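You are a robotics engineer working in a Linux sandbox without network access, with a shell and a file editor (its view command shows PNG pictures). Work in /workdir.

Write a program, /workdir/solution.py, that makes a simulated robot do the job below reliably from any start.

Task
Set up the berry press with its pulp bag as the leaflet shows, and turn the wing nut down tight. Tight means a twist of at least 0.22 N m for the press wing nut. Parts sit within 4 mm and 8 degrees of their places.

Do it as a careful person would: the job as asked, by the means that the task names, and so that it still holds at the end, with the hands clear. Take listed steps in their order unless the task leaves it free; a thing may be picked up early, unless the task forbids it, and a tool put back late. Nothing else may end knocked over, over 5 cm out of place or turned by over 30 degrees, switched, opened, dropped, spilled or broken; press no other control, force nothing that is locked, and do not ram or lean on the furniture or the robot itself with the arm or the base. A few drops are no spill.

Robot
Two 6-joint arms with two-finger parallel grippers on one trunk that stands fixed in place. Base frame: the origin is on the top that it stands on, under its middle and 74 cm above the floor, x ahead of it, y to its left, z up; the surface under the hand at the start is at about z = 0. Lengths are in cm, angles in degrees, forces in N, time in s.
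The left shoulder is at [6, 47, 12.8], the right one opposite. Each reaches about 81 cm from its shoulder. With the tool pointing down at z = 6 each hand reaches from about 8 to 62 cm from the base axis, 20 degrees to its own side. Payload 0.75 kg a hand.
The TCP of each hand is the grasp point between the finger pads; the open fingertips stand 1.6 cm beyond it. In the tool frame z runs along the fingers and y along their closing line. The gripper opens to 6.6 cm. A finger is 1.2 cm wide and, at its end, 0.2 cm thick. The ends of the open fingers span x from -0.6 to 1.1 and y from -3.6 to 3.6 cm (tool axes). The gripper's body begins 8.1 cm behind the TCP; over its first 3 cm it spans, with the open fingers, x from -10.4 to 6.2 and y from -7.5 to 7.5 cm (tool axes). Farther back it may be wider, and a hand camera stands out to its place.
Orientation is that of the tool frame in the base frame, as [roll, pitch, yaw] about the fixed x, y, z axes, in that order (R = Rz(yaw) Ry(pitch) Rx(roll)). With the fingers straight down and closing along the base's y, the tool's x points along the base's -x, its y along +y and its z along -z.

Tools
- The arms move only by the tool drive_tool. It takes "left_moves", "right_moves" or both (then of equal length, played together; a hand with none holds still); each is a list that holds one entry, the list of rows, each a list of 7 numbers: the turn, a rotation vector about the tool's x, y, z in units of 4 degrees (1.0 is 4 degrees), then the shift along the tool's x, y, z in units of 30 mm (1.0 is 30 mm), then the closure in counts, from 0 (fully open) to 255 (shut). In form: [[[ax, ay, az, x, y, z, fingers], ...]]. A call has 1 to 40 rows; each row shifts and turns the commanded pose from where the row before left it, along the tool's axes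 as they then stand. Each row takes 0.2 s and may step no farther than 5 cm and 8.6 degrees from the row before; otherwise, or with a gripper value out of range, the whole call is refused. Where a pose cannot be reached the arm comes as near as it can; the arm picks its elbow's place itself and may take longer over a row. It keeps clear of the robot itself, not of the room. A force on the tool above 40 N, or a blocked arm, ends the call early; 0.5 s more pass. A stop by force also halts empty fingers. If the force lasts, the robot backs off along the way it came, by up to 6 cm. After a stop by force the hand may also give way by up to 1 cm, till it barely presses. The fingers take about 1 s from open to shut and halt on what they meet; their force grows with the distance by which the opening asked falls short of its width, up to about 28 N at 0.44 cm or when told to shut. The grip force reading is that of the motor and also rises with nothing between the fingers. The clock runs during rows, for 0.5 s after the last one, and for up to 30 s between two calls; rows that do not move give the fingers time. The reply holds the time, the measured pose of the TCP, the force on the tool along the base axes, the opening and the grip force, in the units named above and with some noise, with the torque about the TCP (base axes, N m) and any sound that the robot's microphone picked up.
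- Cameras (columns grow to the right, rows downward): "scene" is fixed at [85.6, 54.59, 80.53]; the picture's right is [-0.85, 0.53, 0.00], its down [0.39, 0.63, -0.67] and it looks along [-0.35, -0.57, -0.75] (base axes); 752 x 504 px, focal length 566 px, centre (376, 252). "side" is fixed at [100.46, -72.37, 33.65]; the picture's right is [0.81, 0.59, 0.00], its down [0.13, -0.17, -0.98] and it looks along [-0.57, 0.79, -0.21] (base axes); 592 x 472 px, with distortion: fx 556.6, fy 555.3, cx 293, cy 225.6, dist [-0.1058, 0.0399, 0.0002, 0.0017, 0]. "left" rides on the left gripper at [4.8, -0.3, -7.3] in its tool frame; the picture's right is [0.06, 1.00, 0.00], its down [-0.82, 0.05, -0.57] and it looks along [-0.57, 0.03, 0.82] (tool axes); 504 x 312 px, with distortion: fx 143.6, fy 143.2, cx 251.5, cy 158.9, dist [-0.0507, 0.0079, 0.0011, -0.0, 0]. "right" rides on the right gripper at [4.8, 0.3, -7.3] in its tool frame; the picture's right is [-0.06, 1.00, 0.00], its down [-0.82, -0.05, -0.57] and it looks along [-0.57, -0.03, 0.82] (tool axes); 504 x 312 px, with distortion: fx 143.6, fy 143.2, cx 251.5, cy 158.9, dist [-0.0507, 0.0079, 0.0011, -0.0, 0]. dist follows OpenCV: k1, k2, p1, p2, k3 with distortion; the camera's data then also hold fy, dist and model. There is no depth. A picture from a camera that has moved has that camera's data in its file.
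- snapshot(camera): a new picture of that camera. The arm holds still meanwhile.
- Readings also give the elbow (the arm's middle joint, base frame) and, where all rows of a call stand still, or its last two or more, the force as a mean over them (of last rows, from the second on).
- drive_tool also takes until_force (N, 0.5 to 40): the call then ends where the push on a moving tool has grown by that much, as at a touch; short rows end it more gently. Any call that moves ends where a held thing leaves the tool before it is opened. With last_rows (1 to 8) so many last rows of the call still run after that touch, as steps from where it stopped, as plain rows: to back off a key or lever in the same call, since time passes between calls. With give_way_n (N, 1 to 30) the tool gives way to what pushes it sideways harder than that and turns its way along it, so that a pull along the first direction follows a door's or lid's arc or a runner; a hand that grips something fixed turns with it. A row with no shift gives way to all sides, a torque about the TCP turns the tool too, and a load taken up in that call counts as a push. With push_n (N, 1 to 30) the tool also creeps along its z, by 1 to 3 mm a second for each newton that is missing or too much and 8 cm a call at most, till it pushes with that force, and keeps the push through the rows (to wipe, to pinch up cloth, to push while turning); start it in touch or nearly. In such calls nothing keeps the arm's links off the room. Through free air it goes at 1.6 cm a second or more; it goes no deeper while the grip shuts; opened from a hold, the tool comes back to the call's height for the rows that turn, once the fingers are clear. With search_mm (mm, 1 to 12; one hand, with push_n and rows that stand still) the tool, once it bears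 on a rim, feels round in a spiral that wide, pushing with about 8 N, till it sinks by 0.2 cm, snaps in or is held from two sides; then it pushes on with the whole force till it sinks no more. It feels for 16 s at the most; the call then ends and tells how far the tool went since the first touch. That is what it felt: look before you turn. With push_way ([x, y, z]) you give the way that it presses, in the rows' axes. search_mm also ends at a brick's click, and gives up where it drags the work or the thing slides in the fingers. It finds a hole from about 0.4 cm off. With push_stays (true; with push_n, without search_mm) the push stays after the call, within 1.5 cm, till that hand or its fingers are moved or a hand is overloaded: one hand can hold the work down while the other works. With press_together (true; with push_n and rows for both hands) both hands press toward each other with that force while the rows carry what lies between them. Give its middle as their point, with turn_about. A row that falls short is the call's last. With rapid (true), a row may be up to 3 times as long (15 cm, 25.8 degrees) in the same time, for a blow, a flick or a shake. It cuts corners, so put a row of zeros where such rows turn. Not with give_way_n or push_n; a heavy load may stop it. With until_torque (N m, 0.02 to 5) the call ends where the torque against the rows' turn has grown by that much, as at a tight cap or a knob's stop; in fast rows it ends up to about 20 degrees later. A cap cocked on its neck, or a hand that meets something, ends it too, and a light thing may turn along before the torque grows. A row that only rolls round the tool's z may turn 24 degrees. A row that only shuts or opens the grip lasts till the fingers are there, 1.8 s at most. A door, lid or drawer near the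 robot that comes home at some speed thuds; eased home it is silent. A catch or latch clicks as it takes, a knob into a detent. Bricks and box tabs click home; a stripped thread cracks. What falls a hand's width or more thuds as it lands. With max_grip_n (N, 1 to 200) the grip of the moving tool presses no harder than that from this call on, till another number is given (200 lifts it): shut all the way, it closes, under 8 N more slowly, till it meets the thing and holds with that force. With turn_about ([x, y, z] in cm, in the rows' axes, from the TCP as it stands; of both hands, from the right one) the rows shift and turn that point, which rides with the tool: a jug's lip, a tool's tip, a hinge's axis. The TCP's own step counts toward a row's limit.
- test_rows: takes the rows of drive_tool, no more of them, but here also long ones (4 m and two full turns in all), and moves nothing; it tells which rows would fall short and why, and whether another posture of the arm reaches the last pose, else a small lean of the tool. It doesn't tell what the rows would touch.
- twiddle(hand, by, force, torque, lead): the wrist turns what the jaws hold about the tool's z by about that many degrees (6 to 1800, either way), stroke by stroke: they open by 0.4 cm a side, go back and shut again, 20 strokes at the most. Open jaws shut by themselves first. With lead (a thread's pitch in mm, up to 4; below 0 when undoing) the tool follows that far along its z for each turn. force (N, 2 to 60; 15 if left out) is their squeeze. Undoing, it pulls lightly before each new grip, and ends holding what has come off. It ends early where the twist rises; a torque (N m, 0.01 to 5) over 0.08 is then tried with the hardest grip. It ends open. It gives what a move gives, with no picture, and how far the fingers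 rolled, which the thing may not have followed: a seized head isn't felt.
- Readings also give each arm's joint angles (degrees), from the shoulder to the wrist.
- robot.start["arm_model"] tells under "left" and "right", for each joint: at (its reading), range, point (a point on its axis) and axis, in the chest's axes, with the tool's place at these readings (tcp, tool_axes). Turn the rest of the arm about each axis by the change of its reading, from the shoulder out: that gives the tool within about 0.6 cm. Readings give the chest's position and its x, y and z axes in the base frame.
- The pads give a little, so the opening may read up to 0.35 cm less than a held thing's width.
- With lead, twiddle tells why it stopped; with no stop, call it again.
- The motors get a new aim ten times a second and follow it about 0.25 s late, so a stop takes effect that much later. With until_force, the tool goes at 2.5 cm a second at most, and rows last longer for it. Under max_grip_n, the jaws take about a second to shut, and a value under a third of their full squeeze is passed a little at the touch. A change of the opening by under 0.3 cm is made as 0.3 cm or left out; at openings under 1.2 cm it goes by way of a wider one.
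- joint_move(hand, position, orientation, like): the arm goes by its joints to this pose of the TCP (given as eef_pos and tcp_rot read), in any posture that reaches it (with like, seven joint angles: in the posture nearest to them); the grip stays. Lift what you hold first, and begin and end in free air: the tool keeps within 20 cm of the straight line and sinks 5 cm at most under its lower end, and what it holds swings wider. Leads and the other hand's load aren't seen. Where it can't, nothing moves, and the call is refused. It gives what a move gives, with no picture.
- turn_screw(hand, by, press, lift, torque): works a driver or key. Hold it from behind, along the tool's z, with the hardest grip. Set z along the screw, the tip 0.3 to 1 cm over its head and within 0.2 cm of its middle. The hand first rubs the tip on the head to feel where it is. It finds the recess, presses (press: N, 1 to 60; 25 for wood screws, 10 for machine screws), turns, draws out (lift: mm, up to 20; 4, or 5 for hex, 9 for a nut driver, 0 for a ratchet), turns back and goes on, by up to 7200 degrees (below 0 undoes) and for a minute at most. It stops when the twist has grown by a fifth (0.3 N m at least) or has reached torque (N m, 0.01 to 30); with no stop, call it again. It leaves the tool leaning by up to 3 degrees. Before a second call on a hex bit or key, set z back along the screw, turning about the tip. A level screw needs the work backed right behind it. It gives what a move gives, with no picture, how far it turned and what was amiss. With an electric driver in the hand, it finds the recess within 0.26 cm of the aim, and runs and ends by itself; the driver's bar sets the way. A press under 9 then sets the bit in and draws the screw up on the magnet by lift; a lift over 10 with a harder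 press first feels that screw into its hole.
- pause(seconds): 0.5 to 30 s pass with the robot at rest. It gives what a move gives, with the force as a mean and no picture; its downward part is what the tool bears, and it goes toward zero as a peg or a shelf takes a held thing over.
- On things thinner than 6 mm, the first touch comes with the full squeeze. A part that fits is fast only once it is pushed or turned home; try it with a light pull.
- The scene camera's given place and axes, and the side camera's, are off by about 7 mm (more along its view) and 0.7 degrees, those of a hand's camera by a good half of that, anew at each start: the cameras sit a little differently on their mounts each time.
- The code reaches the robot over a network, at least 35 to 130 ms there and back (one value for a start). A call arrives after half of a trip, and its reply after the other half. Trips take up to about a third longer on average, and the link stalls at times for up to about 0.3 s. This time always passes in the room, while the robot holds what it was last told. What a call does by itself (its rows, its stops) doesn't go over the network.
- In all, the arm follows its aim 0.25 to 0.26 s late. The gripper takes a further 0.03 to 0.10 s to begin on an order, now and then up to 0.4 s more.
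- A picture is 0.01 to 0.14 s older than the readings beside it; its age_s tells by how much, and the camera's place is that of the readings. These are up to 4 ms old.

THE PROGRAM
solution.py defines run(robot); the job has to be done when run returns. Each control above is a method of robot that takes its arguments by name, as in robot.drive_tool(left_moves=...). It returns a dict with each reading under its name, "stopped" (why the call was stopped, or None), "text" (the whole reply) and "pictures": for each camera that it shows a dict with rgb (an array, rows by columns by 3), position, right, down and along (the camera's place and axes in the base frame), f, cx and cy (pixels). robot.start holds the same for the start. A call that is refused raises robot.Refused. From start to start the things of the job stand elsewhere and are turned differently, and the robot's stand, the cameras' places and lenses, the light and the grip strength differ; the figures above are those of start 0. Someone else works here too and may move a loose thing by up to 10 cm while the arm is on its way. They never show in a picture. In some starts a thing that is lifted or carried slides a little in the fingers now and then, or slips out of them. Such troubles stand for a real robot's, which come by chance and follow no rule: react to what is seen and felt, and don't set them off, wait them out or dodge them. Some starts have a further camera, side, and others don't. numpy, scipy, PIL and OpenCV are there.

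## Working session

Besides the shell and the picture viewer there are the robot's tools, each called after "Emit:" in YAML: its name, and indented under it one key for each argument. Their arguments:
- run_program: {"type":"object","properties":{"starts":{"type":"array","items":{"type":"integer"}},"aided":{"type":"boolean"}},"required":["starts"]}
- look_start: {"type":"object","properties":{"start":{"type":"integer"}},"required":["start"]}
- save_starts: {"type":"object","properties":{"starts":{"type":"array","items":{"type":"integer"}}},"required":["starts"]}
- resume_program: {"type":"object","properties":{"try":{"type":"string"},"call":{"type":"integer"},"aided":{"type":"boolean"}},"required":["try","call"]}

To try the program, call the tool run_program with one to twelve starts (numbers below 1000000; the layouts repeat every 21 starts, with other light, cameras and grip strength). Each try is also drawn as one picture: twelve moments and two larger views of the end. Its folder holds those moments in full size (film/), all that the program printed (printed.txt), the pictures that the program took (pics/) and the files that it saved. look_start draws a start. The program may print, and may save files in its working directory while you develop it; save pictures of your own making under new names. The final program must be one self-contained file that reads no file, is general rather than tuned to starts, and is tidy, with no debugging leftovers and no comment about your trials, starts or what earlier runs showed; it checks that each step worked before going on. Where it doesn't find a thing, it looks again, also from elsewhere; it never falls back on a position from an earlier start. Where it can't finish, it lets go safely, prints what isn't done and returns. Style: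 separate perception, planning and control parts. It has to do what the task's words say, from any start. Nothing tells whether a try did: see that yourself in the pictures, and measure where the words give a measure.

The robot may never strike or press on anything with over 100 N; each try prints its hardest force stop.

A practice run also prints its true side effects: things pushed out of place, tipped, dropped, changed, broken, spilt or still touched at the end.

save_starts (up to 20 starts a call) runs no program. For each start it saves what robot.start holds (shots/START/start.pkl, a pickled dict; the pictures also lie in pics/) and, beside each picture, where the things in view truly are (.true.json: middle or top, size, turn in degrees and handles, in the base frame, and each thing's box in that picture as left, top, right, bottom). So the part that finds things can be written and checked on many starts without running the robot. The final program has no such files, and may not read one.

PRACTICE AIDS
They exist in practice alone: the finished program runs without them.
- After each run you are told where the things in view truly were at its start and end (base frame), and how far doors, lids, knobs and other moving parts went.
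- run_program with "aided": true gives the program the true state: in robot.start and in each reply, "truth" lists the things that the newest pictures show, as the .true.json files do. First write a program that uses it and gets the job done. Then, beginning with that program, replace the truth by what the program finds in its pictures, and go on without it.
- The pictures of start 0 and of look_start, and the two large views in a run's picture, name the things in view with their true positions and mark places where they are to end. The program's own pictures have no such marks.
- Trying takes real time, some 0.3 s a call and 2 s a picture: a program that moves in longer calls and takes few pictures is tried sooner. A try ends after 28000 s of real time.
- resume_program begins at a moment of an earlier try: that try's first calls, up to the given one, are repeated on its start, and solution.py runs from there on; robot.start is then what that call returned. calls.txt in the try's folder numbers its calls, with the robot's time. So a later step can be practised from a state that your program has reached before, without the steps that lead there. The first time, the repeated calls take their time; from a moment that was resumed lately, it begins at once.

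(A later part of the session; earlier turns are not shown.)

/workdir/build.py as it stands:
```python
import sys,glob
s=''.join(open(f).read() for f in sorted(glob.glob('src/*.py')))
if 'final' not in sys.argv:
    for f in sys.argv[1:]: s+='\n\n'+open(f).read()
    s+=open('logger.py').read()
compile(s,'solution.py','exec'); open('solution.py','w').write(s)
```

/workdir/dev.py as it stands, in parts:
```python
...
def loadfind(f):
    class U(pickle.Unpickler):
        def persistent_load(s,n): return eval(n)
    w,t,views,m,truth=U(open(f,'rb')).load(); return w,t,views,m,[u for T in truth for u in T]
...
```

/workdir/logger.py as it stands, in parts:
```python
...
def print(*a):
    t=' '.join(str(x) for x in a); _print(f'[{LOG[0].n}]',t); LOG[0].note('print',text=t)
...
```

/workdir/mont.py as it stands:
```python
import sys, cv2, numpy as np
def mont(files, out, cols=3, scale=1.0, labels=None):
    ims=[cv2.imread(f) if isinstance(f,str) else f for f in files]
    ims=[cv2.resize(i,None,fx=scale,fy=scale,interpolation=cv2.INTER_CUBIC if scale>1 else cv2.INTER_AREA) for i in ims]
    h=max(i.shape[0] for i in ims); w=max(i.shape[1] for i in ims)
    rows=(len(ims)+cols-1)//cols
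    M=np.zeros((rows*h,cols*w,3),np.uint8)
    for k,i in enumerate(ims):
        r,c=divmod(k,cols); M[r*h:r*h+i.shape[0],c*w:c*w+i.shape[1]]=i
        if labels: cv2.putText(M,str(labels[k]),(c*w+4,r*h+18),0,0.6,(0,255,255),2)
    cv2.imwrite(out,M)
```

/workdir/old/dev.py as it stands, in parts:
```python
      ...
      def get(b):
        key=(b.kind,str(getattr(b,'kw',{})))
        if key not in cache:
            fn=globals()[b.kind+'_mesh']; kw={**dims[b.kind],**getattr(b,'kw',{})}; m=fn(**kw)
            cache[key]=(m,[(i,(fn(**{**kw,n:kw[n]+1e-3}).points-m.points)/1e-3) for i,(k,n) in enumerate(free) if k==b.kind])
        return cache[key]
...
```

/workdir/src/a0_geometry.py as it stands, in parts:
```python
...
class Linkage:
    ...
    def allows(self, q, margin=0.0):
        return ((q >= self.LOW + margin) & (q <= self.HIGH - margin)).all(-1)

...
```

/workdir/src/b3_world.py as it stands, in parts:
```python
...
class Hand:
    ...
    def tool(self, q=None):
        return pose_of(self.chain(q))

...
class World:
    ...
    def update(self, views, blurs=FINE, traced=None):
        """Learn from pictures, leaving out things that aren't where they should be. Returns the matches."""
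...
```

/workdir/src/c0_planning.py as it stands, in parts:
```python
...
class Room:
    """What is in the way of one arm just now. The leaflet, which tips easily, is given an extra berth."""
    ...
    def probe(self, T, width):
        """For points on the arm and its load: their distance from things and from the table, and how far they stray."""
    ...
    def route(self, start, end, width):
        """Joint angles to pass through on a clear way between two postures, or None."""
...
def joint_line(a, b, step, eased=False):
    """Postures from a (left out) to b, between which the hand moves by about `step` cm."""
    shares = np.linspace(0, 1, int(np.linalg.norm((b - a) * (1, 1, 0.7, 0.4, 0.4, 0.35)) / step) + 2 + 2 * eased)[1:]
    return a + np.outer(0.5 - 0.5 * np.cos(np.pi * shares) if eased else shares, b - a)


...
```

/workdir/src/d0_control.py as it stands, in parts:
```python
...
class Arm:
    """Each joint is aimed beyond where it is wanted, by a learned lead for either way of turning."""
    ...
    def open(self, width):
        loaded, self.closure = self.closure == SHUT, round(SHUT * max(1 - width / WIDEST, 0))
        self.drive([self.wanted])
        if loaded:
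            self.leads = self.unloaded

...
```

```bash
cd /workdir && cat src/b3_world.py src/b0_belief.py
```

```text
# =============================================================================
# Perception: what is believed about the arms, the cameras and the things
# =============================================================================

# The blurs of a fit in pixels, from first to last, and grades of the match that it ends with.
COARSE, MEDIUM, FINE = (8, 5, 3, 2, 1.2, 0.8), (4, 2.5, 1.4, 0.8), (2, 1.3, 0.8)
FAINT, DOUBTED, SEEN, CLEAR, SURE = 0.15, 0.3, 0.4, 0.5, 0.55
BETWEEN_THE_ARMS = box(30, 60, -30, 30, -5, 5, MAT)


class Hand:
    """Where an arm truly is: its joint readings, with learned errors of its joints, tool and camera."""

    JOINT_ERRORS = [spread(0.04, 0.08 + offset * np.eye(3)[axis])
                    for axis, offset in ((2, 1.2), (1, 1.0), (1, 1.2), (0, 2.8), (1, 2.0))]
    TOOL_ERROR, MOUNT_ERROR, DRIFT = spread(0.2, (0.6, 0.6, 3.0)), spread(0.5, 0.4), spread(0.1, 0.2)

    def __init__(self, side, start, belief):
        self.side, self.belief = side, belief
        self.linkage = Linkage(np.round(np.add(start["chest position"], start["arm_model"][side]["point"][1]), 1))
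        self.read = self.read_pose(start)
        self.given_mount = inv(self.read) @ camera_pose(start["pictures"][side])
        *self.errors, self.drift, self.mount = (belief.add(SAME, spread()) for _ in range(8))
        self.take(start)

    def forget_errors(self):
        """Go by the readings alone, which tell the tool's position better than its turn."""
        for error, covariance in zip(self.errors + [self.drift], self.JOINT_ERRORS + [self.TOOL_ERROR, self.DRIFT]):
            self.belief.reset(error, SAME, covariance)
        self.belief.pin(self.chain(), 0.45)
        self.belief.reset(self.mount, self.given_mount, self.MOUNT_ERROR)

    def read_pose(self, reply):
        axes = Rotation.from_euler("xyz", reply[self.side + "_tcp_rot"], degrees=True).as_matrix()
        return pose(reply[self.side + "_eef_pos"], axes)

    def take(self, reply):
        travel = np.dot(gap_between(self.read, self.read_pose(reply)), (1, 0.3))
        self.belief.fade(self.drift, self.DRIFT, np.exp(-(travel + min(3 * travel, 1)) / 15))
        self.read, self.width = self.read_pose(reply), reply[self.side + "_gripper_width"]
        self.twist = -np.dot(reply[self.side + "_moment"], self.read[:3, 2])
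        self.q, self.angles = self.linkage.inverse(self.read), list(reply[self.side + "_joint angles"])

    def chain(self, q=None):
        links = self.linkage.links(self.q if q is None else q)
        return [link for pair in zip(links, self.errors) for link in pair] + [self.drift]

    def tool(self, q=None):
        return pose_of(self.chain(q))

    def joints_for(self, T):
        """The joint readings at which the tool truly is at T."""
        q = self.linkage.inverse(T)
        for _ in range(3):
            q = self.linkage.inverse(T @ inv(self.tool(q)) @ self.linkage.forward(q))
        return q

    def reaches(self, T):
        return self.linkage.allows(self.joints_for(T))

    def bodies(self, trace_fingers=False):
        chain = self.chain()
        bodies = [Body(mesh, [pose_of(chain[:links])], False)
                  for mesh, links in ((UPPER_ARM, 4), (FOREARM, 6), (WRISTS[self.side], 8), (PALM, len(chain)))]
        for side, (wedge, knuckle) in FINGERS.items():
            finger = chain + [pose((0, side * self.width / 2, 0))]
            bodies += [Body(wedge, finger, trace_fingers, self), Body(knuckle, finger, False)]
        return bodies


class Thing:
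    """A thing of the job. Its place is in the axes of its holder: the board, the press's base or a hand."""

    def __init__(self, kind, belief):
        self.kind, self.mesh = kind, kind.mesh
        self.place = belief.add(SAME, spread())
        self.holder, self.known = None, False

    def chain(self):
        return (self.holder.chain() if self.holder else []) + [self.place]

    @property
    def T(self):
        return pose_of(self.chain())


def matches_of(outlines, least=25):
    """For each owner that shows enough of itself: the share of its edges that the pictures bear out."""
    support = {}
    for outline in outlines:
        support.setdefault(outline.body.owner, []).extend(outline.support())
    return {owner: np.mean(values) for owner, values in support.items() if len(values) >= least}


class World:
    def __init__(self, robot):
        self.robot, self.belief = robot, Belief()
        self.hands = {side: Hand(side, robot.start, self.belief) for side in ("left", "right")}
        self.stands = {name: self.belief.add(camera_pose(picture), spread(0.9, 0.8))
                       for name, picture in sorted(robot.start["pictures"].items()) if name not in self.hands}
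        self.things = [Thing(kind, self.belief) for kind in
                       (BOARD, BASE, LEAFLET, BAG, GRATE, DRUM, NUT, RING, PLATE, PLATE, BLOCK, BLOCK, YOKE)]
        self.board, self.base, self.leaflet, self.nut = (self.all(kind)[0] for kind in (BOARD, BASE, LEAFLET, NUT))
        self.balance, self.table, self.earlier = {}, None, []
        self.nut_is_threaded = False

    def all(self, kind):
        return [thing for thing in self.things if thing.kind is kind]

    def take(self, reply):
        for hand in self.hands.values():
            hand.take(reply)

    def view(self, camera):
        """A new picture, its colours set against the board's."""
        hand = self.hands.get(camera)
        picture = self.robot.snapshot(camera=camera)["pictures"][camera]
        view = View(picture, hand.chain() + [hand.mount] if hand else [self.stands[camera]])
        points = TABLE_GRID[::4, ::4].reshape(-1, 3) + BOARD_TOP * UP
        if self.board.known:
            points = points[past_edge(self.board.T, points)[0] < -1.5]
            points = points[~hidden(view.T[:3, 3], points, self.bodies(()))]
        else:
            points = points[BETWEEN_THE_ARMS.distance(points) < 0]
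        tint = view.commonest_tint(points)
        if tint is not None:
            self.balance.setdefault(camera, []).append(tint)
        tints = self.balance.get(camera, [np.array([np.percentile(view.tints[..., 0], 80), 0, 0])])
        view.tints -= np.r_[tints[-1][0], np.median(tints, 0)[1:]].astype(np.float32)
        return view

    def bodies(self, traced):
        """Everything known as bodies, of which those of the given things and hands are traced."""
        bodies = [Body(thing.mesh, thing.chain(), thing in traced, thing) for thing in self.things if thing.known]
        return bodies + [body for hand in self.hands.values() for body in hand.bodies(hand in traced)]

    def match(self, views, traced, blurs):
        return matches_of(fit(self.belief, views, self.bodies(traced), blurs))

    def update(self, views, blurs=FINE, traced=None):
        """Learn from pictures, leaving out things that aren't where they should be. Returns the matches."""
        traced = self.things if traced is None else traced
        before = self.belief.saved()
        matches = self.match(views, traced, blurs)
        doubted = [owner for owner, match in matches.items() if match < DOUBTED]
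        if doubted:
            self.belief.restore(before)
            matches.update(self.match(views, [owner for owner in traced if owner not in doubted], blurs))
        return matches

    def put(self, thing, T, covariance, holder=None):
        thing.holder, thing.known = holder, True
        self.belief.reset(thing.place, T, covariance)

    def stack(self, layers=len(STEPS)):
        """The parts on the press, or those in its uppermost layers, from the bottom up."""
        stack = [[thing for thing in self.all(kind) if thing.holder is self.base] for kind in STEPS]
        return sum([layer for layer in stack if layer][-layers:], [])

    def held_by(self, hand):
        return next((thing for thing in self.things if thing.holder is hand), None)

    def lose(self, hand):
        """Whatever a hand held has to be searched for; its place tells where it was last."""
        thing = self.held_by(hand)
        if thing:
            self.put(thing, thing.T, spread())
            thing.known = False

    def jostle(self):
        """Allow for the press and the upper parts on it having been pushed a little."""
        self.belief.loosen(self.base.place, spread((0.15, 0.15, 0)))
        for thing in self.stack(3):
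            self.belief.loosen(thing.place, spread((0.07, 0.07, 0.01), (0.1, 0.1, 2.0 * bool(thing.kind.period))))

    def lay(self, thing, T, shift, yaw):
        """Believe a thing to lie at T. Unless it stands flat on the board or the table, it may be tilted."""
        centre = apply(T, thing.mesh.centre)
        on_edge = -1 < past_edge(self.board.T, centre)[0] < thing.mesh.radius
        on_press = thing.kind.seats and self.base.known and np.hypot(*apply(inv(self.base.T), centre)[:2]) < PAN_RADIUS
        height, tilt = (0.3, 7.0) if on_edge or tilt_of(T) > 1.5 or T[2, 3] > BOARD_TOP + 0.2 else (0.02, 0.2)
        covariance = spread((shift, shift, height), (tilt, tilt, yaw if thing.kind.period or tilt > 1 else 0))
        support = self.base if on_press else self.board
        self.put(thing, inv(support.T) @ T, covariance, support)

    def saved(self):
        return self.belief.saved(), [(thing.holder, thing.known) for thing in self.things]

    def restore(self, state):
        self.belief.restore(state[0])
        for thing, flags in zip(self.things, state[1]):
            thing.holder, thing.known = flags

    def choose(self, things, views, setups, blurs, least=SEEN, doubt=float):
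        """Fit some things after each of some setups, and keep the best. Returns its match, or 0 if too poor."""
        before = best = self.saved()
        best_match = 0.0
        for setup in setups:
            setup()
            match = np.mean(list(self.match(views, things, blurs).values()) or 0) - doubt()
            if match > max(least, best_match):
                best, best_match = self.saved(), match
            self.restore(before)
        self.restore(best)
        return best_match

    def find_mount(self, hand, shots):
        """Find how a hand's camera sits, from views of the fingers, each given with the hand's bodies at the time."""
        outlines = [outline for view, bodies in shots for outline in trace([view], bodies)]
        hand.mount.T = hand.mount.T @ pose(guess_mount(outlines))
        for view, bodies in shots:
            fit(self.belief, [view], bodies, FINE)

    def find_camera(self, view):
        """Bring a camera into line with the known things, starting from several turns of it."""
        turns = itertools.product(np.array([0, -13, 13]) / view.focal[0], repeat=2)
        setups = [partial(self.belief.steer, view.chain, (*way, 0)) for way in turns]
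        return self.choose(self.things, [view], setups, COARSE, DOUBTED)

    def find_in_hand(self, thing, views, holds=()):
        """Find how a held part sits in the fingers: as before, as in one of some holds, or slid and swivelled."""
        def doubt():
            return min(np.dot(gap_between(last, thing.place.T), (0.06, 0.002)), 0.08)

        last = thing.place.T
        self.belief.loosen(thing.place, spread(0.2, 4))
        for slides, swivels in (((0, -0.55, 0.55), (0, -16, 16)), ((0, -1.2, 1.2), range(-90, 91, 30))):
            slid = [pose(PINCH + (x, 0, z), rot("y", swivel)) @ shifted(last, -PINCH)
                    for x, z, swivel in itertools.product(slides, slides, swivels)]
            setups = [partial(self.put, thing, T, spread(0.25, 5), thing.holder) for T in (*holds, *slid)]
            if self.choose([thing], views, setups, MEDIUM, SEEN, doubt):
                break
        self.update(views, MEDIUM)

    def find_nut_on_rod(self, views, turned_by):
        """Find the height and turn of the nut after a stroke. The thread keeps it straight."""
        nut = self.nut
        height, yaw = nut.place.T[2, 3] - PITCH * turned_by / 360, yaw_of(nut.place.T) - turned_by
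        covariance = spread((0.06, 0.06, 0.05), (0.4, 0.4, 12))
        setups = [partial(self.put, nut, flat_pose(0, 0, height, yaw + more), covariance, self.base)
                  for more in range(0, 180, 30)]
        self.nut_is_threaded = self.choose([nut], views, setups, MEDIUM, DOUBTED) > 0
        self.update(views, MEDIUM)

    def find_board(self, view):
        """Find the board, and the leaflet that hides a good part of it."""
        def assume(board):
            self.put(self.board, board, spread((3, 3, 0), (0, 0, 3)))
            self.lay(self.leaflet, guess_leaflet(view, board), 2.0, 4)

        self.choose([self.board], [view], [partial(assume, guess_board(view))], COARSE, DOUBTED)
        self.table = guess_table(view, self.board.T)
        return self.board.known

    def confirm(self, thing, views):
        """Whether a thing that a hand has come to is still where it was believed to be."""
        before = thing.T
        if thing.holder is not self.board:
            self.belief.loosen(thing.place, spread(0.15, 2))
            return self.update(views, MEDIUM).get(thing, 0) > FAINT
        self.lay(thing, before, 0.4, 4)
        match = self.update(views, COARSE).get(thing, 0)
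        if match < CLEAR:
            self.find(thing, views, match)
        return thing.known and np.less(gap_between(before, thing.T), (1.2, 12)).all()

    def unrest(self, thing):
        """Doubt about a thing's pose, where it floats or reaches well into other things."""
        points = np.vstack([apply(thing.T, thing.mesh.skin) + rise * UP for rise in (0, 0.3, 0.6)])
        gaps = np.min([other.mesh.distance(apply(inv(other.T), points)) for other in self.things
                       if other.known and thing not in (other, other.holder)] + [points[:, 2]], 0).reshape(3, -1)
        return 0.2 * max(gaps.min() - 0.5, 0) + 3 * (gaps < -0.1).mean(1).min()

    def find(self, thing, views, match=0.0):
        """Search for a thing. Its present pose, which has the given match, stands unless another is better."""
        kind, others = thing.kind, [body for body in self.bodies(()) if body.owner not in (self.board, thing)]
        least = CLEAR if thing.holder is self.base else SEEN
        below = np.linalg.norm(TABLE_GRID[..., :2] - thing.T[:2, 3], axis=-1) < 7

        def consider(guesses, shift):
            setups = [partial(self.lay, thing, T, shift, 12) for T in distinct(kind, guesses)]
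            better = self.choose([thing], views, setups, MEDIUM, max(least, match + 0.05), partial(self.unrest, thing))
            return better or match

        thing.known &= match > FAINT or thing.holder is self.base
        if kind is LEAFLET:
            return consider([guess_leaflet(view, self.board.T) for view in views], 2.0)
        frees = [unexplained(view, others) for view in views]
        guesses = [guess_upright(view, free, kind, self.board.T, self.table) for view, free in zip(views, frees)]
        match = consider(sum(guesses, []), 0.2 * kind.mesh.radius)
        if match < SURE and kind.seats and len(views) > 1:
            frees = [np.maximum(free, changed(view, self.earlier)) for view, free in zip(views, frees)]
            guesses = [guess_fallen(views, frees, kind, TABLE_GRID[cells]) for cells in (below, self.table)]
            match = consider(sum(guesses, [self.base.T @ seat for seat in kind.seats]), 0.5)
        return match

    def discover(self, camera):
        """Find the board with one camera, and use the things that it shows to bring the other stands into line."""
        view = self.view(camera)
        if self.find_board(view):
            for thing in self.things[1:]:
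                self.find(thing, [view])
            for other in self.stands.keys() - {camera}:
                self.find_camera(self.view(other))
        return self.board.known

    def forget_parts(self):
        for thing in self.things:
            thing.known &= thing in (self.board, self.leaflet)

    def survey(self):
        """Look with all cameras, and search for each uncovered thing that doesn't show clearly where it should be."""
        views = [self.view(camera) for camera in (*self.stands, *self.hands)]
        matches = self.update(views, MEDIUM)
        on_top = [] if self.nut_is_threaded else self.stack(1)
        for thing in self.things[1:]:
            match = matches.get(thing, float(thing.known))
            if thing.holder in (None, self.board) and match < CLEAR or thing in on_top and match < SEEN:
                self.find(thing, views, match)
        if all(thing.known for thing in self.things):
            self.earlier = views


# =============================================================================
# Perception: the Kalman filter
# =============================================================================

def spread(shift=0.0, angle=0.0):
    """Covariance of a twist from its standard deviations (cm and degrees, one each or one an axis)."""
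    return np.diag(np.r_[np.broadcast_to(shift, 3), np.radians(np.broadcast_to(angle, 3))] ** 2)


class Unknown:
    """A pose that is being estimated. A chain is a list of these and of plain poses, to be multiplied."""

    def __init__(self, T, slot):
        self.T, self.slot = T, slot


def pose_of(chain):
    return reduce(np.matmul, [link.T if isinstance(link, Unknown) else link for link in chain])


class Belief:
    """All unknown poses and their joint covariance."""

    def __init__(self):
        self.unknowns, self.P = [], np.zeros((0, 0))

    def add(self, T, covariance):
        unknown = Unknown(T, slice(len(self.P), len(self.P) + 6))
        self.unknowns.append(unknown)
        self.P = np.pad(self.P, (0, 6))
        self.loosen(unknown, covariance)
        return unknown

    def loosen(self, unknown, covariance, keep=1.0):
        self.P[unknown.slot] *= keep
        self.P[:, unknown.slot] *= keep
        self.P[unknown.slot, unknown.slot] += covariance

    def reset(self, unknown, T, covariance):
        unknown.T = T
        self.loosen(unknown, covariance, keep=0.0)

    def fade(self, unknown, covariance, keep):
        """Forget a part of a small correction that holds only where it was learned."""
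        unknown.T = moved(SAME, keep * twist_between(SAME, unknown.T))
        self.loosen(unknown, (1 - keep ** 2) * covariance, keep)

    def saved(self):
        return [unknown.T for unknown in self.unknowns], self.P.copy()

    def restore(self, state):
        for unknown, T in zip(self.unknowns, state[0]):
            unknown.T = T
        self.P = state[1].copy()

    def sensitivity(self, chain):
        """How the end of a chain moves (a twist about the base's origin) with each unknown."""
        A, outer = np.zeros((6, len(self.P))), SAME
        for link in chain:
            inner = outer @ pose_of([link])
            if isinstance(link, Unknown):
                x, y, z = inner[:3, 3]
                block = A[:, link.slot]
                block[:3, :3] = block[3:, 3:] = outer[:3, :3]
                block[:3, 3:] = np.array([[0, -z, y], [z, 0, -x], [-y, x, 0]]) @ outer[:3, :3]
            outer = inner
        return A

    def gain(self, A, noise):
        return np.linalg.solve(A @ self.P @ A.T + noise ** 2 * np.eye(len(A)), A @ self.P).T

    def pin(self, chain, noise):
        """Take the end of a chain to lie within some noise of its believed position, however it may be turned."""
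        A = self.sensitivity(chain)
        A = A[:3] + np.cross(A[3:].T, pose_of(chain)[:3, 3]).T
        self.P -= self.gain(A, noise) @ A @ self.P

    def steer(self, chain, turn_vector):
        """Turn the end of a chain about its own axes, by the likeliest change of the unknowns."""
        change = self.gain(self.sensitivity(chain)[3:], 0.0) @ pose_of(chain)[:3, :3] @ turn_vector
        for unknown in self.unknowns:
            unknown.T = moved(unknown.T, change[unknown.slot])
```

```bash
cd /workdir && cat >> logger.py <<'EOF'
def _pickle(w,name,what):
    import pickle
    K={id(k):n for n,k in globals().items() if isinstance(k,Kind)}; K.update({id(k.mesh):n+'.mesh' for n,k in globals().items() if isinstance(k,Kind)}); K[id(w.robot)]='None'
    K.update({id(k):n for n,k in globals().items() if n in('World','Thing','Hand','Belief','Unknown','View','Linkage')}); K[id(w.earlier)]='[]'
    class P(pickle.Pickler):
        def persistent_id(s,o): return K.get(id(o))
    P(open(name,'wb')).dump(what)
_travel=Arm.travel; ROUTES=[]
def _travel2(a,q):
    try: return _travel(a,q)
    except Setback as s:
        if 'route' in str(s) and len(ROUTES)<6: ROUTES.append(1); _pickle(a.world,f'route_{LOG[0].n}.pkl',(a.world,a.side,q))
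        raise
Arm.travel=_travel2
EOF
python build.py; cat dev.py | head -60; nproc
```

```text
import json,glob,pickle,os,time,sys
from mont import mont
for f in sorted(glob.glob('/workdir/src/*.py')): exec(compile(open(f).read(),f,'exec'))
np.set_printoptions(precision=2,suppress=True,linewidth=190,legacy='1.25')
import collections; NAMES=collections.defaultdict(str,{'berry press base':'base','drain grate':'grate','berry pulp bag':'bag','slatted press drum':'drum','half-round press plate':'plate','press block':'block','press yoke':'yoke','thrust ring':'ring','press wing nut':'nut','leaflet':'leaflet','project board':'board'})
def draw(view,bodies,scale=3,crop=None,col=(0,255,0),gain=1):
    im=cv2.resize(cv2.convertScaleAbs(view.rgb[:,:,::-1],alpha=gain),None,fx=scale,fy=scale,interpolation=cv2.INTER_CUBIC)
    for b in bodies:
        if not b.traced: continue
        o=Outline(view,b,bodies,spacing=max(1,5/scale),most=2000)
        for p in np.round((o.pixels+0.5)*scale-0.5).astype(int): im[p[1]:p[1]+1+(scale>2),p[0]:p[0]+1+(scale>2)]=col
    if crop is not None:
        x,y,w,h=[int(v*scale) for v in crop]; x=max(0,min(x,im.shape[1]-w)); y=max(0,min(y,im.shape[0]-h)); im=im[y:y+h,x:x+w]
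    return im
def around(view,p,w,h=None):
    p=view.pixels(np.asarray(p,float)); h=h or w; return (p[0]-w/2,p[1]-h/2,w,h)
def loadlog(run): return pickle.load(open(sorted(glob.glob(f'/workdir/runs/{run}/log.pkl') or glob.glob(f'/workdir/runs/{run}*/log.pkl'))[0],'rb'))
def pic(p):
    p=dict(p); p['rgb']=cv2.imdecode(p['rgb'],cv2.IMREAD_COLOR); return p
class Still:
    def __init__(s,n): s.start=pickle.load(open(f'shots/{n}/start.pkl','rb')); s.truth=json.load(open(f'shots/{n}/pics/000_scene.true.json'))['things']
    def snapshot(s,camera): return s.start
def error(thing,truth):
    c=apply(thing.T,thing.mesh.centre); ts=[t for t in truth if NAMES[t['name']]==thing.kind.name]
    if not ts: return None
    t=min(ts,key=lambda t:np.linalg.norm(c-t['centre'])); d=c-t['centre']
    if thing.kind is BASE: d[2]=thing.T[2,3]-.9
    return np.r_[d,wrap(yaw_of(thing.T)-t['yaw'],thing.kind.period) if thing.kind.period else 0,tilt_of(thing.T)-t['tilt']]
class Replay:
    """steps through a log; .pics(w) yields (index,camera) after feeding the replies to w"""
    def __init__(s,run):
        s.log=loadlog(run); s.start=dict(s.log[0][2]); s.start['pictures']={c:pic(p) for c,p in s.start['pictures'].items()}; s.now=dict(s.start['pictures'])
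    def snapshot(s,camera): return {'pictures':s.now}
    def pics(s,w):
        for i,(name,k,d) in enumerate(s.log):
            if name in('start','note'): continue
            if name=='snapshot': c=k['camera']; s.now[c]=pic(d['pictures'][c]); yield i,c
            elif 'left_eef_pos' in d: w.take(d)
def tw(T): t=twist_between(SAME,T); return np.r_[t[:3],np.degrees(t[3:])]
def sd(w,u): t=np.sqrt(np.diag(w.belief.P)[u.slot]); return np.r_[t[:3],np.degrees(t[3:])]
def put_truth(w,truth,noise=.3):
    used=set()
    for t in w.things:
        for k,u in enumerate(truth):
            if NAMES[u['name']]==t.kind.name and k not in used:
                used.add(k); R=rot('z',u['yaw']); T=pose(np.array(u['centre'])-R@t.mesh.centre,R)
                if t is w.board: T[2,3]=.9; w.put(t,T,spread((2,2,0),(0,0,2)))
                else: w.lay(t,at_rest(t.mesh,T,w.board.T),1.5,8)
                break
def truth_world(n):
    r=Still(n); w=World(r); tr=list(r.truth)
    for c in ('side','left','right'):
        for u in json.load(open(f'shots/{n}/pics/000_{c}.true.json'))['things']:
            if not any(u['centre']==t['centre'] for t in tr): tr.append(u)
    put_truth(w,tr); w.leaflet.place.T=pose((0,16.4,0))
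    for h in w.hands.values(): h.q=ready_posture(h)
    B=flat_pose(*w.base.T[:3,3],yaw_of(w.board.T)); P,K=w.all(PLATE),w.all(BLOCK)
    if np.cos(np.radians(yaw_of(P[0].T)-yaw_of(B)))<np.cos(np.radians(yaw_of(P[1].T)-yaw_of(B))): P=P[::-1]
    return w,[(t,B@s) for t,s in [(w.all(GRATE)[0],flat_pose(0,0,2.8)),(w.all(BAG)[0],flat_pose(0,0,3.33)),(w.all(DRUM)[0],flat_pose(0,0,2.8)),(P[0],flat_pose(0,0,7.33)),(P[1],flat_pose(0,0,7.33,180)),(K[0],flat_pose(-2.1,0,9.9)),(K[1],flat_pose(2.1,0,9.9)),(w.all(YOKE)[0],flat_pose(0,0,11.9)),(w.all(RING)[0],flat_pose(0,0,14.35)),(w.all(NUT)[0],flat_pose(0,0,16,30))]]
def loadfind(f):
2
```

Emit:
run_program:
  starts: [2018,2019]

```text
start 2018: the program ran to its end; ended at 1388 s after 1114 calls; force stops 0; side effects: none; picture: runs/054_start2018/film.png
truly, at the start (base frame, cm): berry press base middle [39.8, -0.5, 9.3], turned 84.0 degrees; drain grate middle [51.9, -13.4, 2.2], turned 84.0 degrees; berry pulp bag middle [48.4, -35.5, 2.9], turned -170.0 degrees; slatted press drum middle [34.0, -21.0, 4.4], turned 84.0 degrees; half-round press plate middle [34.6, 17.2, 2.5], turned 84.0 degrees; press block middle [40.7, 25.8, 1.9], turned 86.0 degrees; half-round press plate middle [45.2, 34.6, 2.3], turned -102.0 degrees; press block middle [58.0, 20.3, 1.9], turned 90.0 degrees; press yoke middle [46.8, 17.0, 2.2], turned -101.0 degrees; thrust ring middle [58.7, -1.0, 1.4], turned -81.0 degrees; press wing nut middle [56.2, 33.7, 1.8], turned -76.0 degrees; leaflet middle [18.0, 2.0, 14.2], turned 84.0 degrees; project board middle [34.3, 0.1, 0.5], turned 84.0 degrees
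truly, at the end (base frame, cm): berry press base middle [39.6, -0.6, 9.3], turned 81.0 degrees; berry pulp bag middle [39.7, -0.6, 6.3], turned 142.0 degrees; slatted press drum middle [39.7, -0.6, 7.2], turned 83.0 degrees; half-round press plate middle [42.3, -1.0, 9.9], turned -97.0 degrees; press block middle [39.4, -2.7, 11.9], turned -97.0 degrees; half-round press plate middle [37.0, -0.4, 9.9], turned 83.0 degrees; press block middle [39.9, 1.3, 11.9], turned 83.0 degrees; press yoke middle [39.6, -0.6, 13.6], turned -97.0 degrees; thrust ring middle [39.5, -0.7, 15.4], turned -61.0 degrees; press wing nut middle [39.6, -0.6, 17.3], turned 176.0 degrees; leaflet middle [18.1, 1.9, 14.2], turned 84.0 degrees; project board middle [34.3, 0.1, 0.5], turned 84.0 degrees
[27]  find grate True was 0.16 moved 9.6 [-10.5  -3.9   0. ] tilt 0
[27] Setback: the grate isn't where it was
[53] Setback: the right arm has no clear route
[61] Setback: the grate is out of reach
[122]  find grate True was 0.36 moved 2.8 [-21.3 -15.    0. ] tilt 0
[1114] The press is set up and its wing nut is tight.

start 2019: the program ran to its end; ended at 1390 s after 1263 calls; force stops 0; side effects: none; picture: runs/054_start2019/film.png
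truly, at the start (base frame, cm): berry press base middle [40.7, 0.8, 9.3], turned 93.0 degrees; drain grate middle [54.9, -10.0, 2.2], turned 93.0 degrees; berry pulp bag middle [60.0, -25.3, 2.9], turned 92.0 degrees; slatted press drum middle [40.6, -25.4, 4.4], turned 153.0 degrees; half-round press plate middle [32.7, 17.3, 2.5], turned 93.0 degrees; press block middle [37.3, 26.8, 1.9], turned 95.0 degrees; half-round press plate middle [42.9, 17.9, 2.5], turned -87.0 degrees; press block middle [26.1, 29.7, 1.9], turned 19.0 degrees; press yoke middle [54.0, 20.7, 2.2], turned -6.0 degrees; thrust ring middle [62.8, -0.2, 1.0], turned -90.0 degrees; press wing nut middle [58.9, 27.4, 2.3], turned 161.0 degrees; leaflet middle [18.9, -0.5, 14.2], turned 93.0 degrees; project board middle [35.2, 0.5, 0.5], turned 93.0 degrees
truly, at the end (base frame, cm): berry press base middle [40.2, -0.2, 9.3], turned 93.0 degrees; berry pulp bag middle [40.1, -0.3, 6.3], turned 141.0 degrees; slatted press drum middle [40.2, -0.2, 7.2], turned 86.0 degrees; half-round press plate middle [37.6, -0.3, 9.9], turned 94.0 degrees; press block middle [40.1, 1.9, 11.9], turned -86.0 degrees; half-round press plate middle [42.9, 0.0, 9.9], turned -86.0 degrees; press block middle [40.2, -2.2, 11.9], turned 94.0 degrees; press yoke middle [40.2, -0.2, 13.6], turned -86.0 degrees; thrust ring middle [40.2, -0.2, 15.4], turned 6.0 degrees; press wing nut middle [40.2, -0.2, 17.3], turned 57.0 degrees; project board middle [35.2, 0.4, 0.5], turned 93.0 degrees; leaflet middle [18.9, -0.6, 14.2], turned 93.0 degrees
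[759] Setback: the right hand is blocked
[1263] The press is set up and its wing nut is tight.
```

```bash
cd /workdir && export OMP_NUM_THREADS=1 OPENBLAS_NUM_THREADS=1; ls runs/054_start2018 runs/054_start2019 shots | head -80; tail -8 dev.py; cat show.py tl.py; cat t17.py
```

```text
runs/054_start2018:
calls.txt
film
film.png
find_122_grate.pkl
find_27_grate.pkl
log.pkl
pics
printed.txt
route_53.pkl
solution.py

runs/054_start2019:
calls.txt
film
film.png
find_767_base.pkl
find_767_yoke.pkl
log.pkl
pics
printed.txt
solution.py

shots:
0
1
10
11
12
13
14
15
16
17
18
19
2
20
21
22
23
24
25
26
27
28
29
3
30
31
32
33
34
35
36
37
38
39
4
5
6
7
8
9
    """the believed world at the last look up to call n, without its uncertainties"""
    r=Replay(run); w=World(r); d=[d for name,k,d in r.log if k=='look' and d['n']<=n][-1]
    for s,(T,width) in d['hands'].items(): h=w.hands[s]; h.q=h.linkage.inverse(T); h.width=width
    for t,(T,known,side,m) in zip(w.things,d['things']):
        if t is w.board: w.put(t,T,spread())
        elif side: w.put(t,inv(w.hands[side].tool())@T,spread(),w.hands[side])
        elif known: w.lay(t,T,.1,1)
    j=Job.__new__(Job); j.world=w; return w,j
"""show.py run n,n,n [scale] [size]: overlays for the snapshots with these call numbers (n or n:camera = the next look from n on)"""
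from dev import *
L=loadlog(sys.argv[1]); sc=float(sys.argv[3]) if len(sys.argv)>3 else 2; size=int(sys.argv[4]) if len(sys.argv)>4 else 240
KINDS=[t.kind for t in World(Still(0)).things]; calls={d['n']:d for name,k,d in L if name!='note'}; ims=[]; labels=[]
for a in sys.argv[2].split(','):
    n,_,cam=a.partition(':'); side='left'
    for name,k,d in L:
        if k=='drive': side=d['side']
        vs=[v for v in d['views'] if v[0]>=int(n) and (not cam or v[1].startswith(cam) or cam=='h' and v[1] in('left','right'))] if k=='look' else []
        if vs: break
    if not vs: continue
    n,c,T=vs[0]; v=View(pic(calls[n]['pictures'][c]),[T]); B=[Body(kind.mesh,[t[0]],kind is not BOARD) for kind,t in zip(KINDS,d['things']) if t[1]]
    for H,wd in d['hands'].values(): B+=[Body(PALM,[H],False)]+[Body(m,[H@pose((0,s*wd/2,0))],m is FINGERS[s][0]) for s in (1,-1) for m in FINGERS[s]]
    if size==0: ims.append(draw(v,B,sc))
    elif c in d['hands']: ims.append(draw(v,B,sc,(252-size/2,max(0,120-size/2),size,size),gain=1.2))
    else: ims.append(draw(v,B,sc*1.5,around(v,d['hands'][side][0][:3,3]-2*UP,size/1.5),gain=1.2))
    labels.append(f'{n} {c}')
mont(ims,'tmp/a.png',max(1,min(len(ims),int(1600/ims[0].shape[1]))),1.0,labels)
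"""tl.py run from to : timeline"""
from dev import *
L=loadlog(sys.argv[1]); a,b=(int(sys.argv[2]),int(sys.argv[3])) if len(sys.argv)>3 else (0,0); opt=sys.argv[4] if len(sys.argv)>4 else ''
KINDS=[t.kind for t in World(Still(0)).things]; truth=[]
class TT:
    def __init__(s,k,T): s.kind,s.mesh,s.T=k,k.mesh,T
for i,(name,k,d) in enumerate(L):
    if name!='note':
        if 'left_force' in d: last=d
        if d.get('truth') and (name=='start' or k['camera']=='scene'): truth=d['truth']
        if 'text' in d and (not b or a<=d['n']<=b): print(d['n'],'  >>',[l for l in d['text'].split('\n') if not l.startswith(('left','right','chest','time'))])
        continue
    if k=='print' and (not b or a<=d['n']<=b): print(d['n'],'#',d['text'])
    if not a<=d['n']<=b: continue
    if k=='drive':
        s=d['side']; e=apply(d['tool'],PINCH)-apply(d['want'],PINCH)
        print(d['n'],s[0],apply(d['tool'],PINCH) if not d['held'] else d['held'][0][:3,3],'lag',e,'F',np.round(last[s+'_force']).astype(int),'w',last[s+'_gripper_width'],*(['M',last[s+'_moment'],np.degrees(twist_between(d['want'],d['tool'])[3:])] if 'M' in opt else []))
    if k=='look':
        o=''
        for kind,(T,known,holder,m) in zip(KINDS,d['things']):
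            if known and (holder or kind.name in opt): o+=f" {kind.name} {m and round(m,2)} {T[:3,3]} tilt {tilt_of(T):.1f}"+(f" err {error(TT(kind,T),truth)}" if truth and any(v[1]=='scene' for v in d['views']) else '')
        print(d['n'],'LOOK',[v[1] for v in d['views']],o)
from dev import *
for run in sorted(f for p in sys.argv[1:] for f in glob.glob(f'runs/{p}*')):
    r=os.path.basename(run); L=loadlog(r); g=[d for n,k,d in L if k=='print' and d['text'].startswith('grasp ring')][0]
    w,j=world_at(r,g['n']); t0=time.time(); x=j.plan(w.all(RING))
    print(r,g['text'][11:],'->',f'{x.hand.side} cost {x.cost:.1f} {x.support.kind.name}{" AIR"*bool(x.sequel)} lean {180-tilt_of(x.target@x.grip.tool):.0f} {time.time()-t0:.1f}s')
```

Emit:
save_starts:
  starts: [2018,2019]

```text
shots/2018: start.pkl, pics/000_scene.true.json, pics/000_right.true.json, pics/000_left.true.json, pics/000_side.true.json
shots/2019: start.pkl, pics/000_scene.true.json, pics/000_right.true.json, pics/000_left.true.json, pics/000_side.true.json
```

```bash
cd /workdir && export OMP_NUM_THREADS=1 OPENBLAS_NUM_THREADS=1; sed -n '/def loadfind/,/def world_at/p' dev.py; python tl.py 054_start2018 | head -24; python tl.py 054_start2018 40 62 | cut -c1-150; cat > t18.py <<'EOF'
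from dev import *
w,side,q=loadfind(sys.argv[1]); h=w.hands[side]; room=Room(w,h)
print('start',h.q,h.tool()[:3,3],'end',q,h.tool(q)[:3,3],'allows',h.linkage.allows(q))
def who(q):
    T=h.tool(q); out=[]
    allo=room.obstacles; names={id(t.mesh):t.kind.name for t in w.things}
    for o in allo:
        room.obstacles=[o]; g,hh,s=room.probe(T,h.width); k=(g-s).argmin(); out.append((round((g-s)[k],2),names.get(id(o[0]),'arm'),round(s[k],2)))
    room.obstacles=allo; return sorted(out)[:2]+[round((hh-s).min(),2)]
for p in [h.q,*joint_line(h.q,q,4)]: print(p.round(0),h.tool(p)[:3,3],who(p))
EOF
python t18.py runs/054_start2018/route_53.pkl
```

```text
def loadfind(f):
    class U(pickle.Unpickler):
        def persistent_load(s,n): return eval(n)
    w,t,views,m,truth=U(open(f,'rb')).load(); return w,t,views,m,[u for T in truth for u in T]
def world_at(run,n):
22 # grasp grate right cost 0.6 skew 0 base lean 54
27 #  find grate True was 0.16 moved 9.6 [-10.5  -3.9   0. ] tilt 0
27 # Setback: the grate isn't where it was
27 # recover
36 # grasp grate right cost 0.7 skew 0 base lean 54
53 # carry grate right cost 0.7 skew 0 base lean 54
53 # Setback: the right arm has no clear route
53 # recover
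61 # Setback: the grate is out of reach
61 # recover
65 # carry grate right cost 29.3 skew 0 board lean 53
72 # lower grate right cost 29.3 skew 0 board lean 53
98 # release grate right cost 29.3 skew 0 board lean 53
122 #  find grate True was 0.36 moved 2.8 [-21.3 -15.    0. ] tilt 0
122 # grasp grate right cost 1.8 skew 0 base lean 45
137 # carry grate right cost 1.8 skew 0 base lean 45
144 # lower grate right cost 1.8 skew 0 base lean 45
191 # release grate right cost 1.8 skew 0 base lean 45
203 # grasp bag right cost 1.5 skew 0 base lean 34
217 # carry bag right cost 1.5 skew 0 base lean 34
221 # lower bag right cost 2.2 skew 0 base lean 36
266 # release bag right cost 2.2 skew 0 base lean 36
278 # grasp drum right cost 0.9 skew 0 base lean 45
292 # carry drum right cost 0.9 skew 0 base lean 45
41 LOOK ['right', 'scene', 'side'] 
42 r [ 43.72 -12.84   3.5 ] lag [ 0.01 -0.04 -0.19] F [4 1 2] w 4.2
43 LOOK ['right'] 
44 r [ 42.55 -11.65   2.35] lag [-0.05 -0.06 -0.16] F [2 1 3] w 4.2
45 r [ 42.55 -11.64   2.36] lag [-0.06 -0.05 -0.15] F [-8 -4  0] w 4.2
46 r [ 42.79 -11.53   2.61] lag [0.18 0.07 0.09] F [-5 -2 -3] w 4.2
47 r [ 42.63 -11.55   2.55] lag [0.02 0.05 0.04] F [10  5 -2] w 4.2
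48 r [ 42.55 -11.59   2.59] lag [-0.06  0.    0.08] F [-4 -2  1] w 2.25
49 LOOK ['right']  grate 0.57 [ 42.64 -11.67   0.94] tilt 0.6
50 r [ 42.44 -11.85   2.84] lag [-0.18 -0.13 -1.61] F [  6   3 -14] w 2.27
53 LOOK ['right', 'scene', 'side']  grate 0.7 [ 42.43 -11.87   2.89] tilt 3.8
53 # carry grate right cost 0.7 skew 0 base lean 54
53 # Setback: the right arm has no clear route
53 # recover
54 r [ 42.44 -12.3    5.41] lag [ 0.02 -0.38 -0.98] F [ 1 -1 -9] w 2.25
57 LOOK ['right', 'scene', 'side']  grate 0.52 [ 43.1  -13.04   5.87] tilt 34.9
61 LOOK ['scene', 'side', 'left', 'right']  grate 0.53 [ 43.1  -13.05   5.89] tilt 34.8
61 # Setback: the grate is out of reach
61 # recover
62 r [ 43.18 -13.15  10.14] lag [ 0.07 -0.1  -0.2 ] F [ 1  1 -6] w 2.25Traceback (most recent call last):
  File "/workdir/t18.py", line 2, in <module>
    w,side,q=loadfind(sys.argv[1]); h=w.hands[side]; room=Room(w,h)
             ~~~~~~~~^^^^^^^^^^^^^
  File "/workdir/dev.py", line 63, in loadfind
    w,t,views,m,truth=U(open(f,'rb')).load(); return w,t,views,m,[u for T in truth for u in T]
    ^^^^^^^^^^^^^^^^^
ValueError: not enough values to unpack (expected 5, got 3)
```

```bash
cd /workdir && export OMP_NUM_THREADS=1 OPENBLAS_NUM_THREADS=1; cat >> dev.py <<'EOF'
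def unp(f):
    class U(pickle.Unpickler):
        def persistent_load(s,n): return eval(n)
    return U(open(f,'rb')).load()
def who(w,h,q):
    room=Room(w,h); T=h.tool(q); out=[]; allo=room.obstacles; names={id(t.mesh):t.kind.name for t in w.things}
    for o in allo:
        room.obstacles=[o]; g,hh,s=room.probe(T,h.width); k=(g-s).argmin(); out.append((round((g-s)[k],2),names.get(id(o[0]),'arm'),round(s[k],2)))
    return sorted(out)[:2]+[round((hh-s).min(),2)]
EOF
cat > t18.py <<'EOF'
from dev import *
w,side,q=unp(sys.argv[1]); h=w.hands[side]
print('start',h.q,h.tool()[:3,3],'end',q,h.tool(q)[:3,3],'allows',h.linkage.allows(q))
for p in [h.q,*joint_line(h.q,q,4)]: print(p.round(0),h.tool(p)[:3,3],who(w,h,p))
t0=time.time(); r=Room(w,h).route(h.q,q,h.width); print(r,time.time()-t0)
EOF
python t18.py runs/054_start2018/route_53.pkl; sed -n 1,400p runs/053_start2018/calls.txt | awk '{d=$2-p; p=$2; if(d>8) print $0, d}'; echo; sed -n '400,$p' runs/053_start2018/calls.txt | awk '{d=$2-p; p=$2; if(d>6) print $0, d}'; cat src/a1_kit.py | sed -n 1,142p
```

```text
start [  25.47   45.49   68.54   51.45   88.37 -117.7 ] [ 42.95 -12.29   5.39] end [ 36.84  28.79  67.95  58.14  71.01 -86.36] [40.11 -1.44 21.66] allows True
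[  25.   45.   69.   51.   88. -118.] [ 42.95 -12.29   5.39] [(-0.23, 'base', 0.3), (0.87, 'drum', 0.3), 1.35]
[  27.   43.   68.   52.   86. -113.] [ 42.93 -10.55   7.39] [(-0.47, 'base', 0.3), (2.2, 'drum', 0.34), 3.29]
[  29.   41.   68.   53.   83. -109.] [42.78 -8.85  9.52] [(1.61, 'base', 0.3), (2.33, 'drum', 0.3), 5.38]
[  30.   38.   68.   54.   81. -104.] [42.51 -7.2  11.75] [(0.3, 'base', 0.3), (3.87, 'drum', 0.3), 7.63]
[  32.   36.   68.   55.   78. -100.] [42.11 -5.62 14.08] [(-0.57, 'base', 0.3), (6.17, 'leaflet', 0.9), 10.02]
[ 34.  34.  68.  56.  76. -95.] [41.57 -4.13 16.52] [(-0.54, 'base', 0.3), (6.24, 'leaflet', 0.9), 12.55]
[ 35.  31.  68.  57.  73. -91.] [40.9  -2.73 19.05] [(-0.54, 'base', 0.3), (6.39, 'leaflet', 0.3), 15.21]
[ 37.  29.  68.  58.  71. -86.] [40.11 -1.44 21.66] [(1.2, 'base', 0.3), (5.47, 'leaflet', 0.3), 18.0]
None 1.7186646461486816
23 55.0 s drive_tool 20.2
118 159.7 s drive_tool 8.6
197 245.5 s drive_tool 10.9
287 357.0 s drive_tool 10.8
375 468.4 s drive_tool 8.3

400 491.5 s snapshot 491.5
443 532.7 s drive_tool 8.2
450 545.7 s drive_tool 7.1
512 603.4 s drive_tool 7.7
519 617.1 s drive_tool 7.2
568 664.5 s drive_tool 7.6
587 691.6 s drive_tool 7.1
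648 748.5 s drive_tool 7.6
704 807.1 s drive_tool 6.1
764 869.3 s drive_tool 6.2
848 960.2 s drive_tool 6.9
910 1017.8 s drive_tool 7.2
917 1030.4 s drive_tool 7.8
966 1077.6 s drive_tool 8.2


# =============================================================================
# Geometry: the shapes of the kit and of the hands
# =============================================================================

RED, PINK, WHITE, BLACK, BRASS, BROWN, PINE, STEEL, MAT, PAPER, TABLE = range(11)

BOARD_TOP = 0.9
PAN_FLOOR, PAN_RADIUS, ROD_TOP, ROD_RADIUS = 2.8, 7.88, 16.8, 0.56
THREAD_TOP, NUT_HOME, PITCH = 16.0, 14.9, 0.175
BLOCK_GAUGE = 1.8  # the fingers read less than this across a block's width and more across its height
WIDEST, PINCH = 6.6, np.array([0.2, 0.0, 1.15])


def base_mesh():
    rim = [(PAN_RADIUS, 2.35), (PAN_RADIUS, 4.0), (7.43, 4.0), (7.43, PAN_FLOOR)]
    pan = turned([(0, 2.35), *rim, (0, PAN_FLOOR)], RED, 48)
    feet = [box(5.8, 7.4, -0.8, 0.8, 0, 2.35, RED, turn("z", yaw)) for yaw in (30, 150, 270)]
    drain = tube(0, 0.24, 0.7, PAN_FLOOR + 0.01, STEEL, 12, turn("z", -16) @ pose((6.75, 0, 0)))
    return Mesh(pan, *feet, drain, tube(0, ROD_RADIUS, PAN_FLOOR, 7.3, RED, 16),
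                tube(0, ROD_RADIUS, 7.3, ROD_TOP, STEEL, 16))


def grate_mesh():
    return Mesh(turned([(0.66, 0), (5.25, 0), (5.25, 0.53), (1.2, 0.53), (1.2, 2.55), (0.66, 2.55)], WHITE, 36))


def bag_mesh():
    upper = [(4.93, 3.3), (4.7, 3.75), (4.1, 4.0), (2.1, 4.0), (1.58, 3.75), (1.42, 3.2)]
    return Mesh(turned(upper + [(r, 4 - z) for r, z in upper[::-1]], PINK, 28), smooth=True)


def drum_mesh():
    return Mesh(tube(5.42, 6.14, 0, 6.98, PINE, 40), *(tube(6.14, 6.24, z, z + 0.9, STEEL, 40) for z in (0.75, 5.35)))


def plate_mesh():
    def arc(radius, n):
        edge = np.arcsin(0.06 / radius)
        return [(radius * np.cos(t), radius * np.sin(t)) for t in np.linspace(edge, np.pi - edge, n)]

    half = [(3.69, 0.98), (3.69, 3.17), (3.12, 3.17), (3.12, 2.58), (1.07, 2.58), (1.07, 3.17)]
    batten = upright_prism(half + [(-x, z) for x, z in half[::-1]], 1.8, 3.39, PINE)
    return Mesh(prism(arc(5.2, 19) + arc(0.75, 7)[::-1], 0, 0.98, BROWN), batten)


def block_mesh():
    return Mesh(box(-0.88, 0.88, -4.49, 4.49, 0, 1.98, BROWN))


def yoke_mesh():
    half = [(3.2, 0.6), (3.2, 0), (3.79, 0), (3.79, 1.28)]
    return Mesh(upright_prism(half + [(-x, z) for x, z in half[::-1]], -1.79, 1.79, BLACK),
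                tube(0.68, 1.28, 1.28, 2.48, BLACK))


def ring_mesh():
    return Mesh(tube(0.68, 1.58, 0, 1.0, BRASS))


def nut_mesh():
    wing = [(1.1, 0.3), (2.85, 0.3), (3.27, 0.72), (3.27, 2.55), (2.65, 2.78), (1.1, 1.85)]
    return Mesh(tube(0.65, 1.28, 0, 1.98, RED), upright_prism(wing, -0.38, 0.38, RED),
                upright_prism([(-x, z) for x, z in wing[::-1]], -0.38, 0.38, RED))


def board_mesh():
    return Mesh(box(-34, 34, -26.5, 26.5, -BOARD_TOP, 0, PINE), box(-33.45, 33.45, -25.95, 25.95, -0.5, 0.01, MAT))


def leaflet_mesh():
    sheet = [(-9.6, 0), (-9.5, 0), (5.4, 26.55), (5.3, 26.55)]
    return Mesh(prism(sheet, -21.05, 21.05, PAPER, turn("z", 90) @ turn("x", 90)),
                box(-21.05, 21.05, -9.5, 9.6, 0, 0.1, PAPER))


@dataclass(eq=False)
class Kind:
    name: str
    mesh: Mesh
    period: int           # the turn about z after which it looks the same (0: it is round)
    seats: tuple = ()     # where the leaflet puts it, in the axes of the press's base
    squeeze: float = 200  # the greatest grip force that it may get


BOARD = Kind("board", board_mesh(), 180)
LEAFLET = Kind("leaflet", leaflet_mesh(), 360)
BASE = Kind("base", base_mesh(), 0)
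GRATE = Kind("grate", grate_mesh(), 0, (flat_pose(0, 0, PAN_FLOOR),))
BAG = Kind("bag", bag_mesh(), 0, (flat_pose(0, 0, 3.4),), squeeze=12)
DRUM = Kind("drum", drum_mesh(), 0, (flat_pose(0, 0, PAN_FLOOR),))
PLATE = Kind("plate", plate_mesh(), 360, (flat_pose(0, 0.06, 7.4), flat_pose(0, -0.06, 7.4, 180)))
BLOCK = Kind("block", block_mesh(), 180, (flat_pose(-2.1, 0, 10), flat_pose(2.1, 0, 10)))
YOKE = Kind("yoke", yoke_mesh(), 180, (flat_pose(0, 0, 11.4),))
RING = Kind("ring", ring_mesh(), 0, (flat_pose(0, 0, 13.9),))
NUT = Kind("nut", nut_mesh(), 180, tuple(flat_pose(0, 0, THREAD_TOP, yaw) for yaw in range(0, 180, 12)))
STEPS = (GRATE, BAG, DRUM, PLATE, BLOCK, YOKE, RING, NUT)


def misfit(kind, T, seat):
    """How far a part at T is from a seat: on the level and in height (cm), tilted and turned (degrees)."""
    off = inv(seat) @ T
    shift = apply(off, kind.mesh.centre) - kind.mesh.centre
    spin = wrap(yaw_of(off), kind.period) if kind.period else 0.0
    return np.abs([np.hypot(*shift[:2]), shift[2], tilt_of(off), spin])


def righted(kind, T):
    """A part that is the same either way up is taken to be the right way up."""
    if kind in (BAG, DRUM, BLOCK, RING) and tilt_of(T) > 90:
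        return T @ pose(2 * kind.mesh.centre * UP, rot("x", 180))
    return T


def rolled_over(T):
    """The pose of a block that lies on its next side, where it looks much the same."""
    return righted(BLOCK, T @ pose(BLOCK.mesh.centre, rot("y", 90)) @ pose(-BLOCK.mesh.centre))


FINGER_TIP = np.array([(-0.21, -0.02, 1.6), (0.81, -0.02, 1.6), (0.81, 0.01, 1.6), (-0.21, 0.01, 1.6)])
FINGER_ROOT = np.array([(-2.79, 0.69, -5.5), (1.83, 0.7, -4.3), (1.83, 3.08, -4.3), (-2.79, 3.38, -5.5)])


def finger_meshes(side):
    """A finger's wedge and its knuckle in the tool's axes, the tip's inner face at y = 0."""
    wedge = Solid(np.vstack([FINGER_TIP, FINGER_ROOT]), box(0, 1, 0, 1, 0, 1, BLACK).faces[:, ::-1], BLACK, None)
    knuckle = [tube(0, 1.1, 0.55, 2.7, BLACK, 12, pose((1.65, 0, -4.75), rot("x", -90))),
               box(-2.6, 1.9, 0.55, 3.0, -8.1, -4.3, BLACK)]
    return [Mesh(*(s._replace(points=s.points * [1, side, 1], faces=s.faces[:, ::side]) for s in solids), smooth=True)
            for solids in ([wedge], knuckle)]


FINGERS = {side: finger_meshes(side) for side in (1, -1)}
PAD = Mesh(box(-0.6, 0.8, 0, 0.2, 0.6, 1.6, BLACK))
PALM = Mesh(box(-3.1, 3.1, -7.5, 7.5, -10.2, -8.1, BLACK), box(-10.6, -3.8, -2.3, 2.3, -14, -9.3, BLACK),
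            box(-3.8, 2.3, -2.5, 2.5, -22, -10.2, BLACK))
LENS = Mesh(box(3, 6.2, -1.2, 1.2, -9.5, -7.3, BLACK))
WRISTS = {side: Mesh(box(-10.8, 1.5, -2.5, 2.5, -1.9, 1.9, BLACK), box(-9.6, -4.8, *motor, -1.9, 1.9, BLACK))
          for side, motor in (("left", (-4.7, 0)), ("right", (0, 4.7)))}
FOREARM = Mesh(box(-2, 6.3, -4.8, 4.8, -1.9, 1.9, BLACK), box(6.3, 19.2, -2, 2, -1.1, 1.1, BLACK))
UPPER_ARM = Mesh(box(-3, 3, -3.5, 3.5, -3, 33, BLACK))
```

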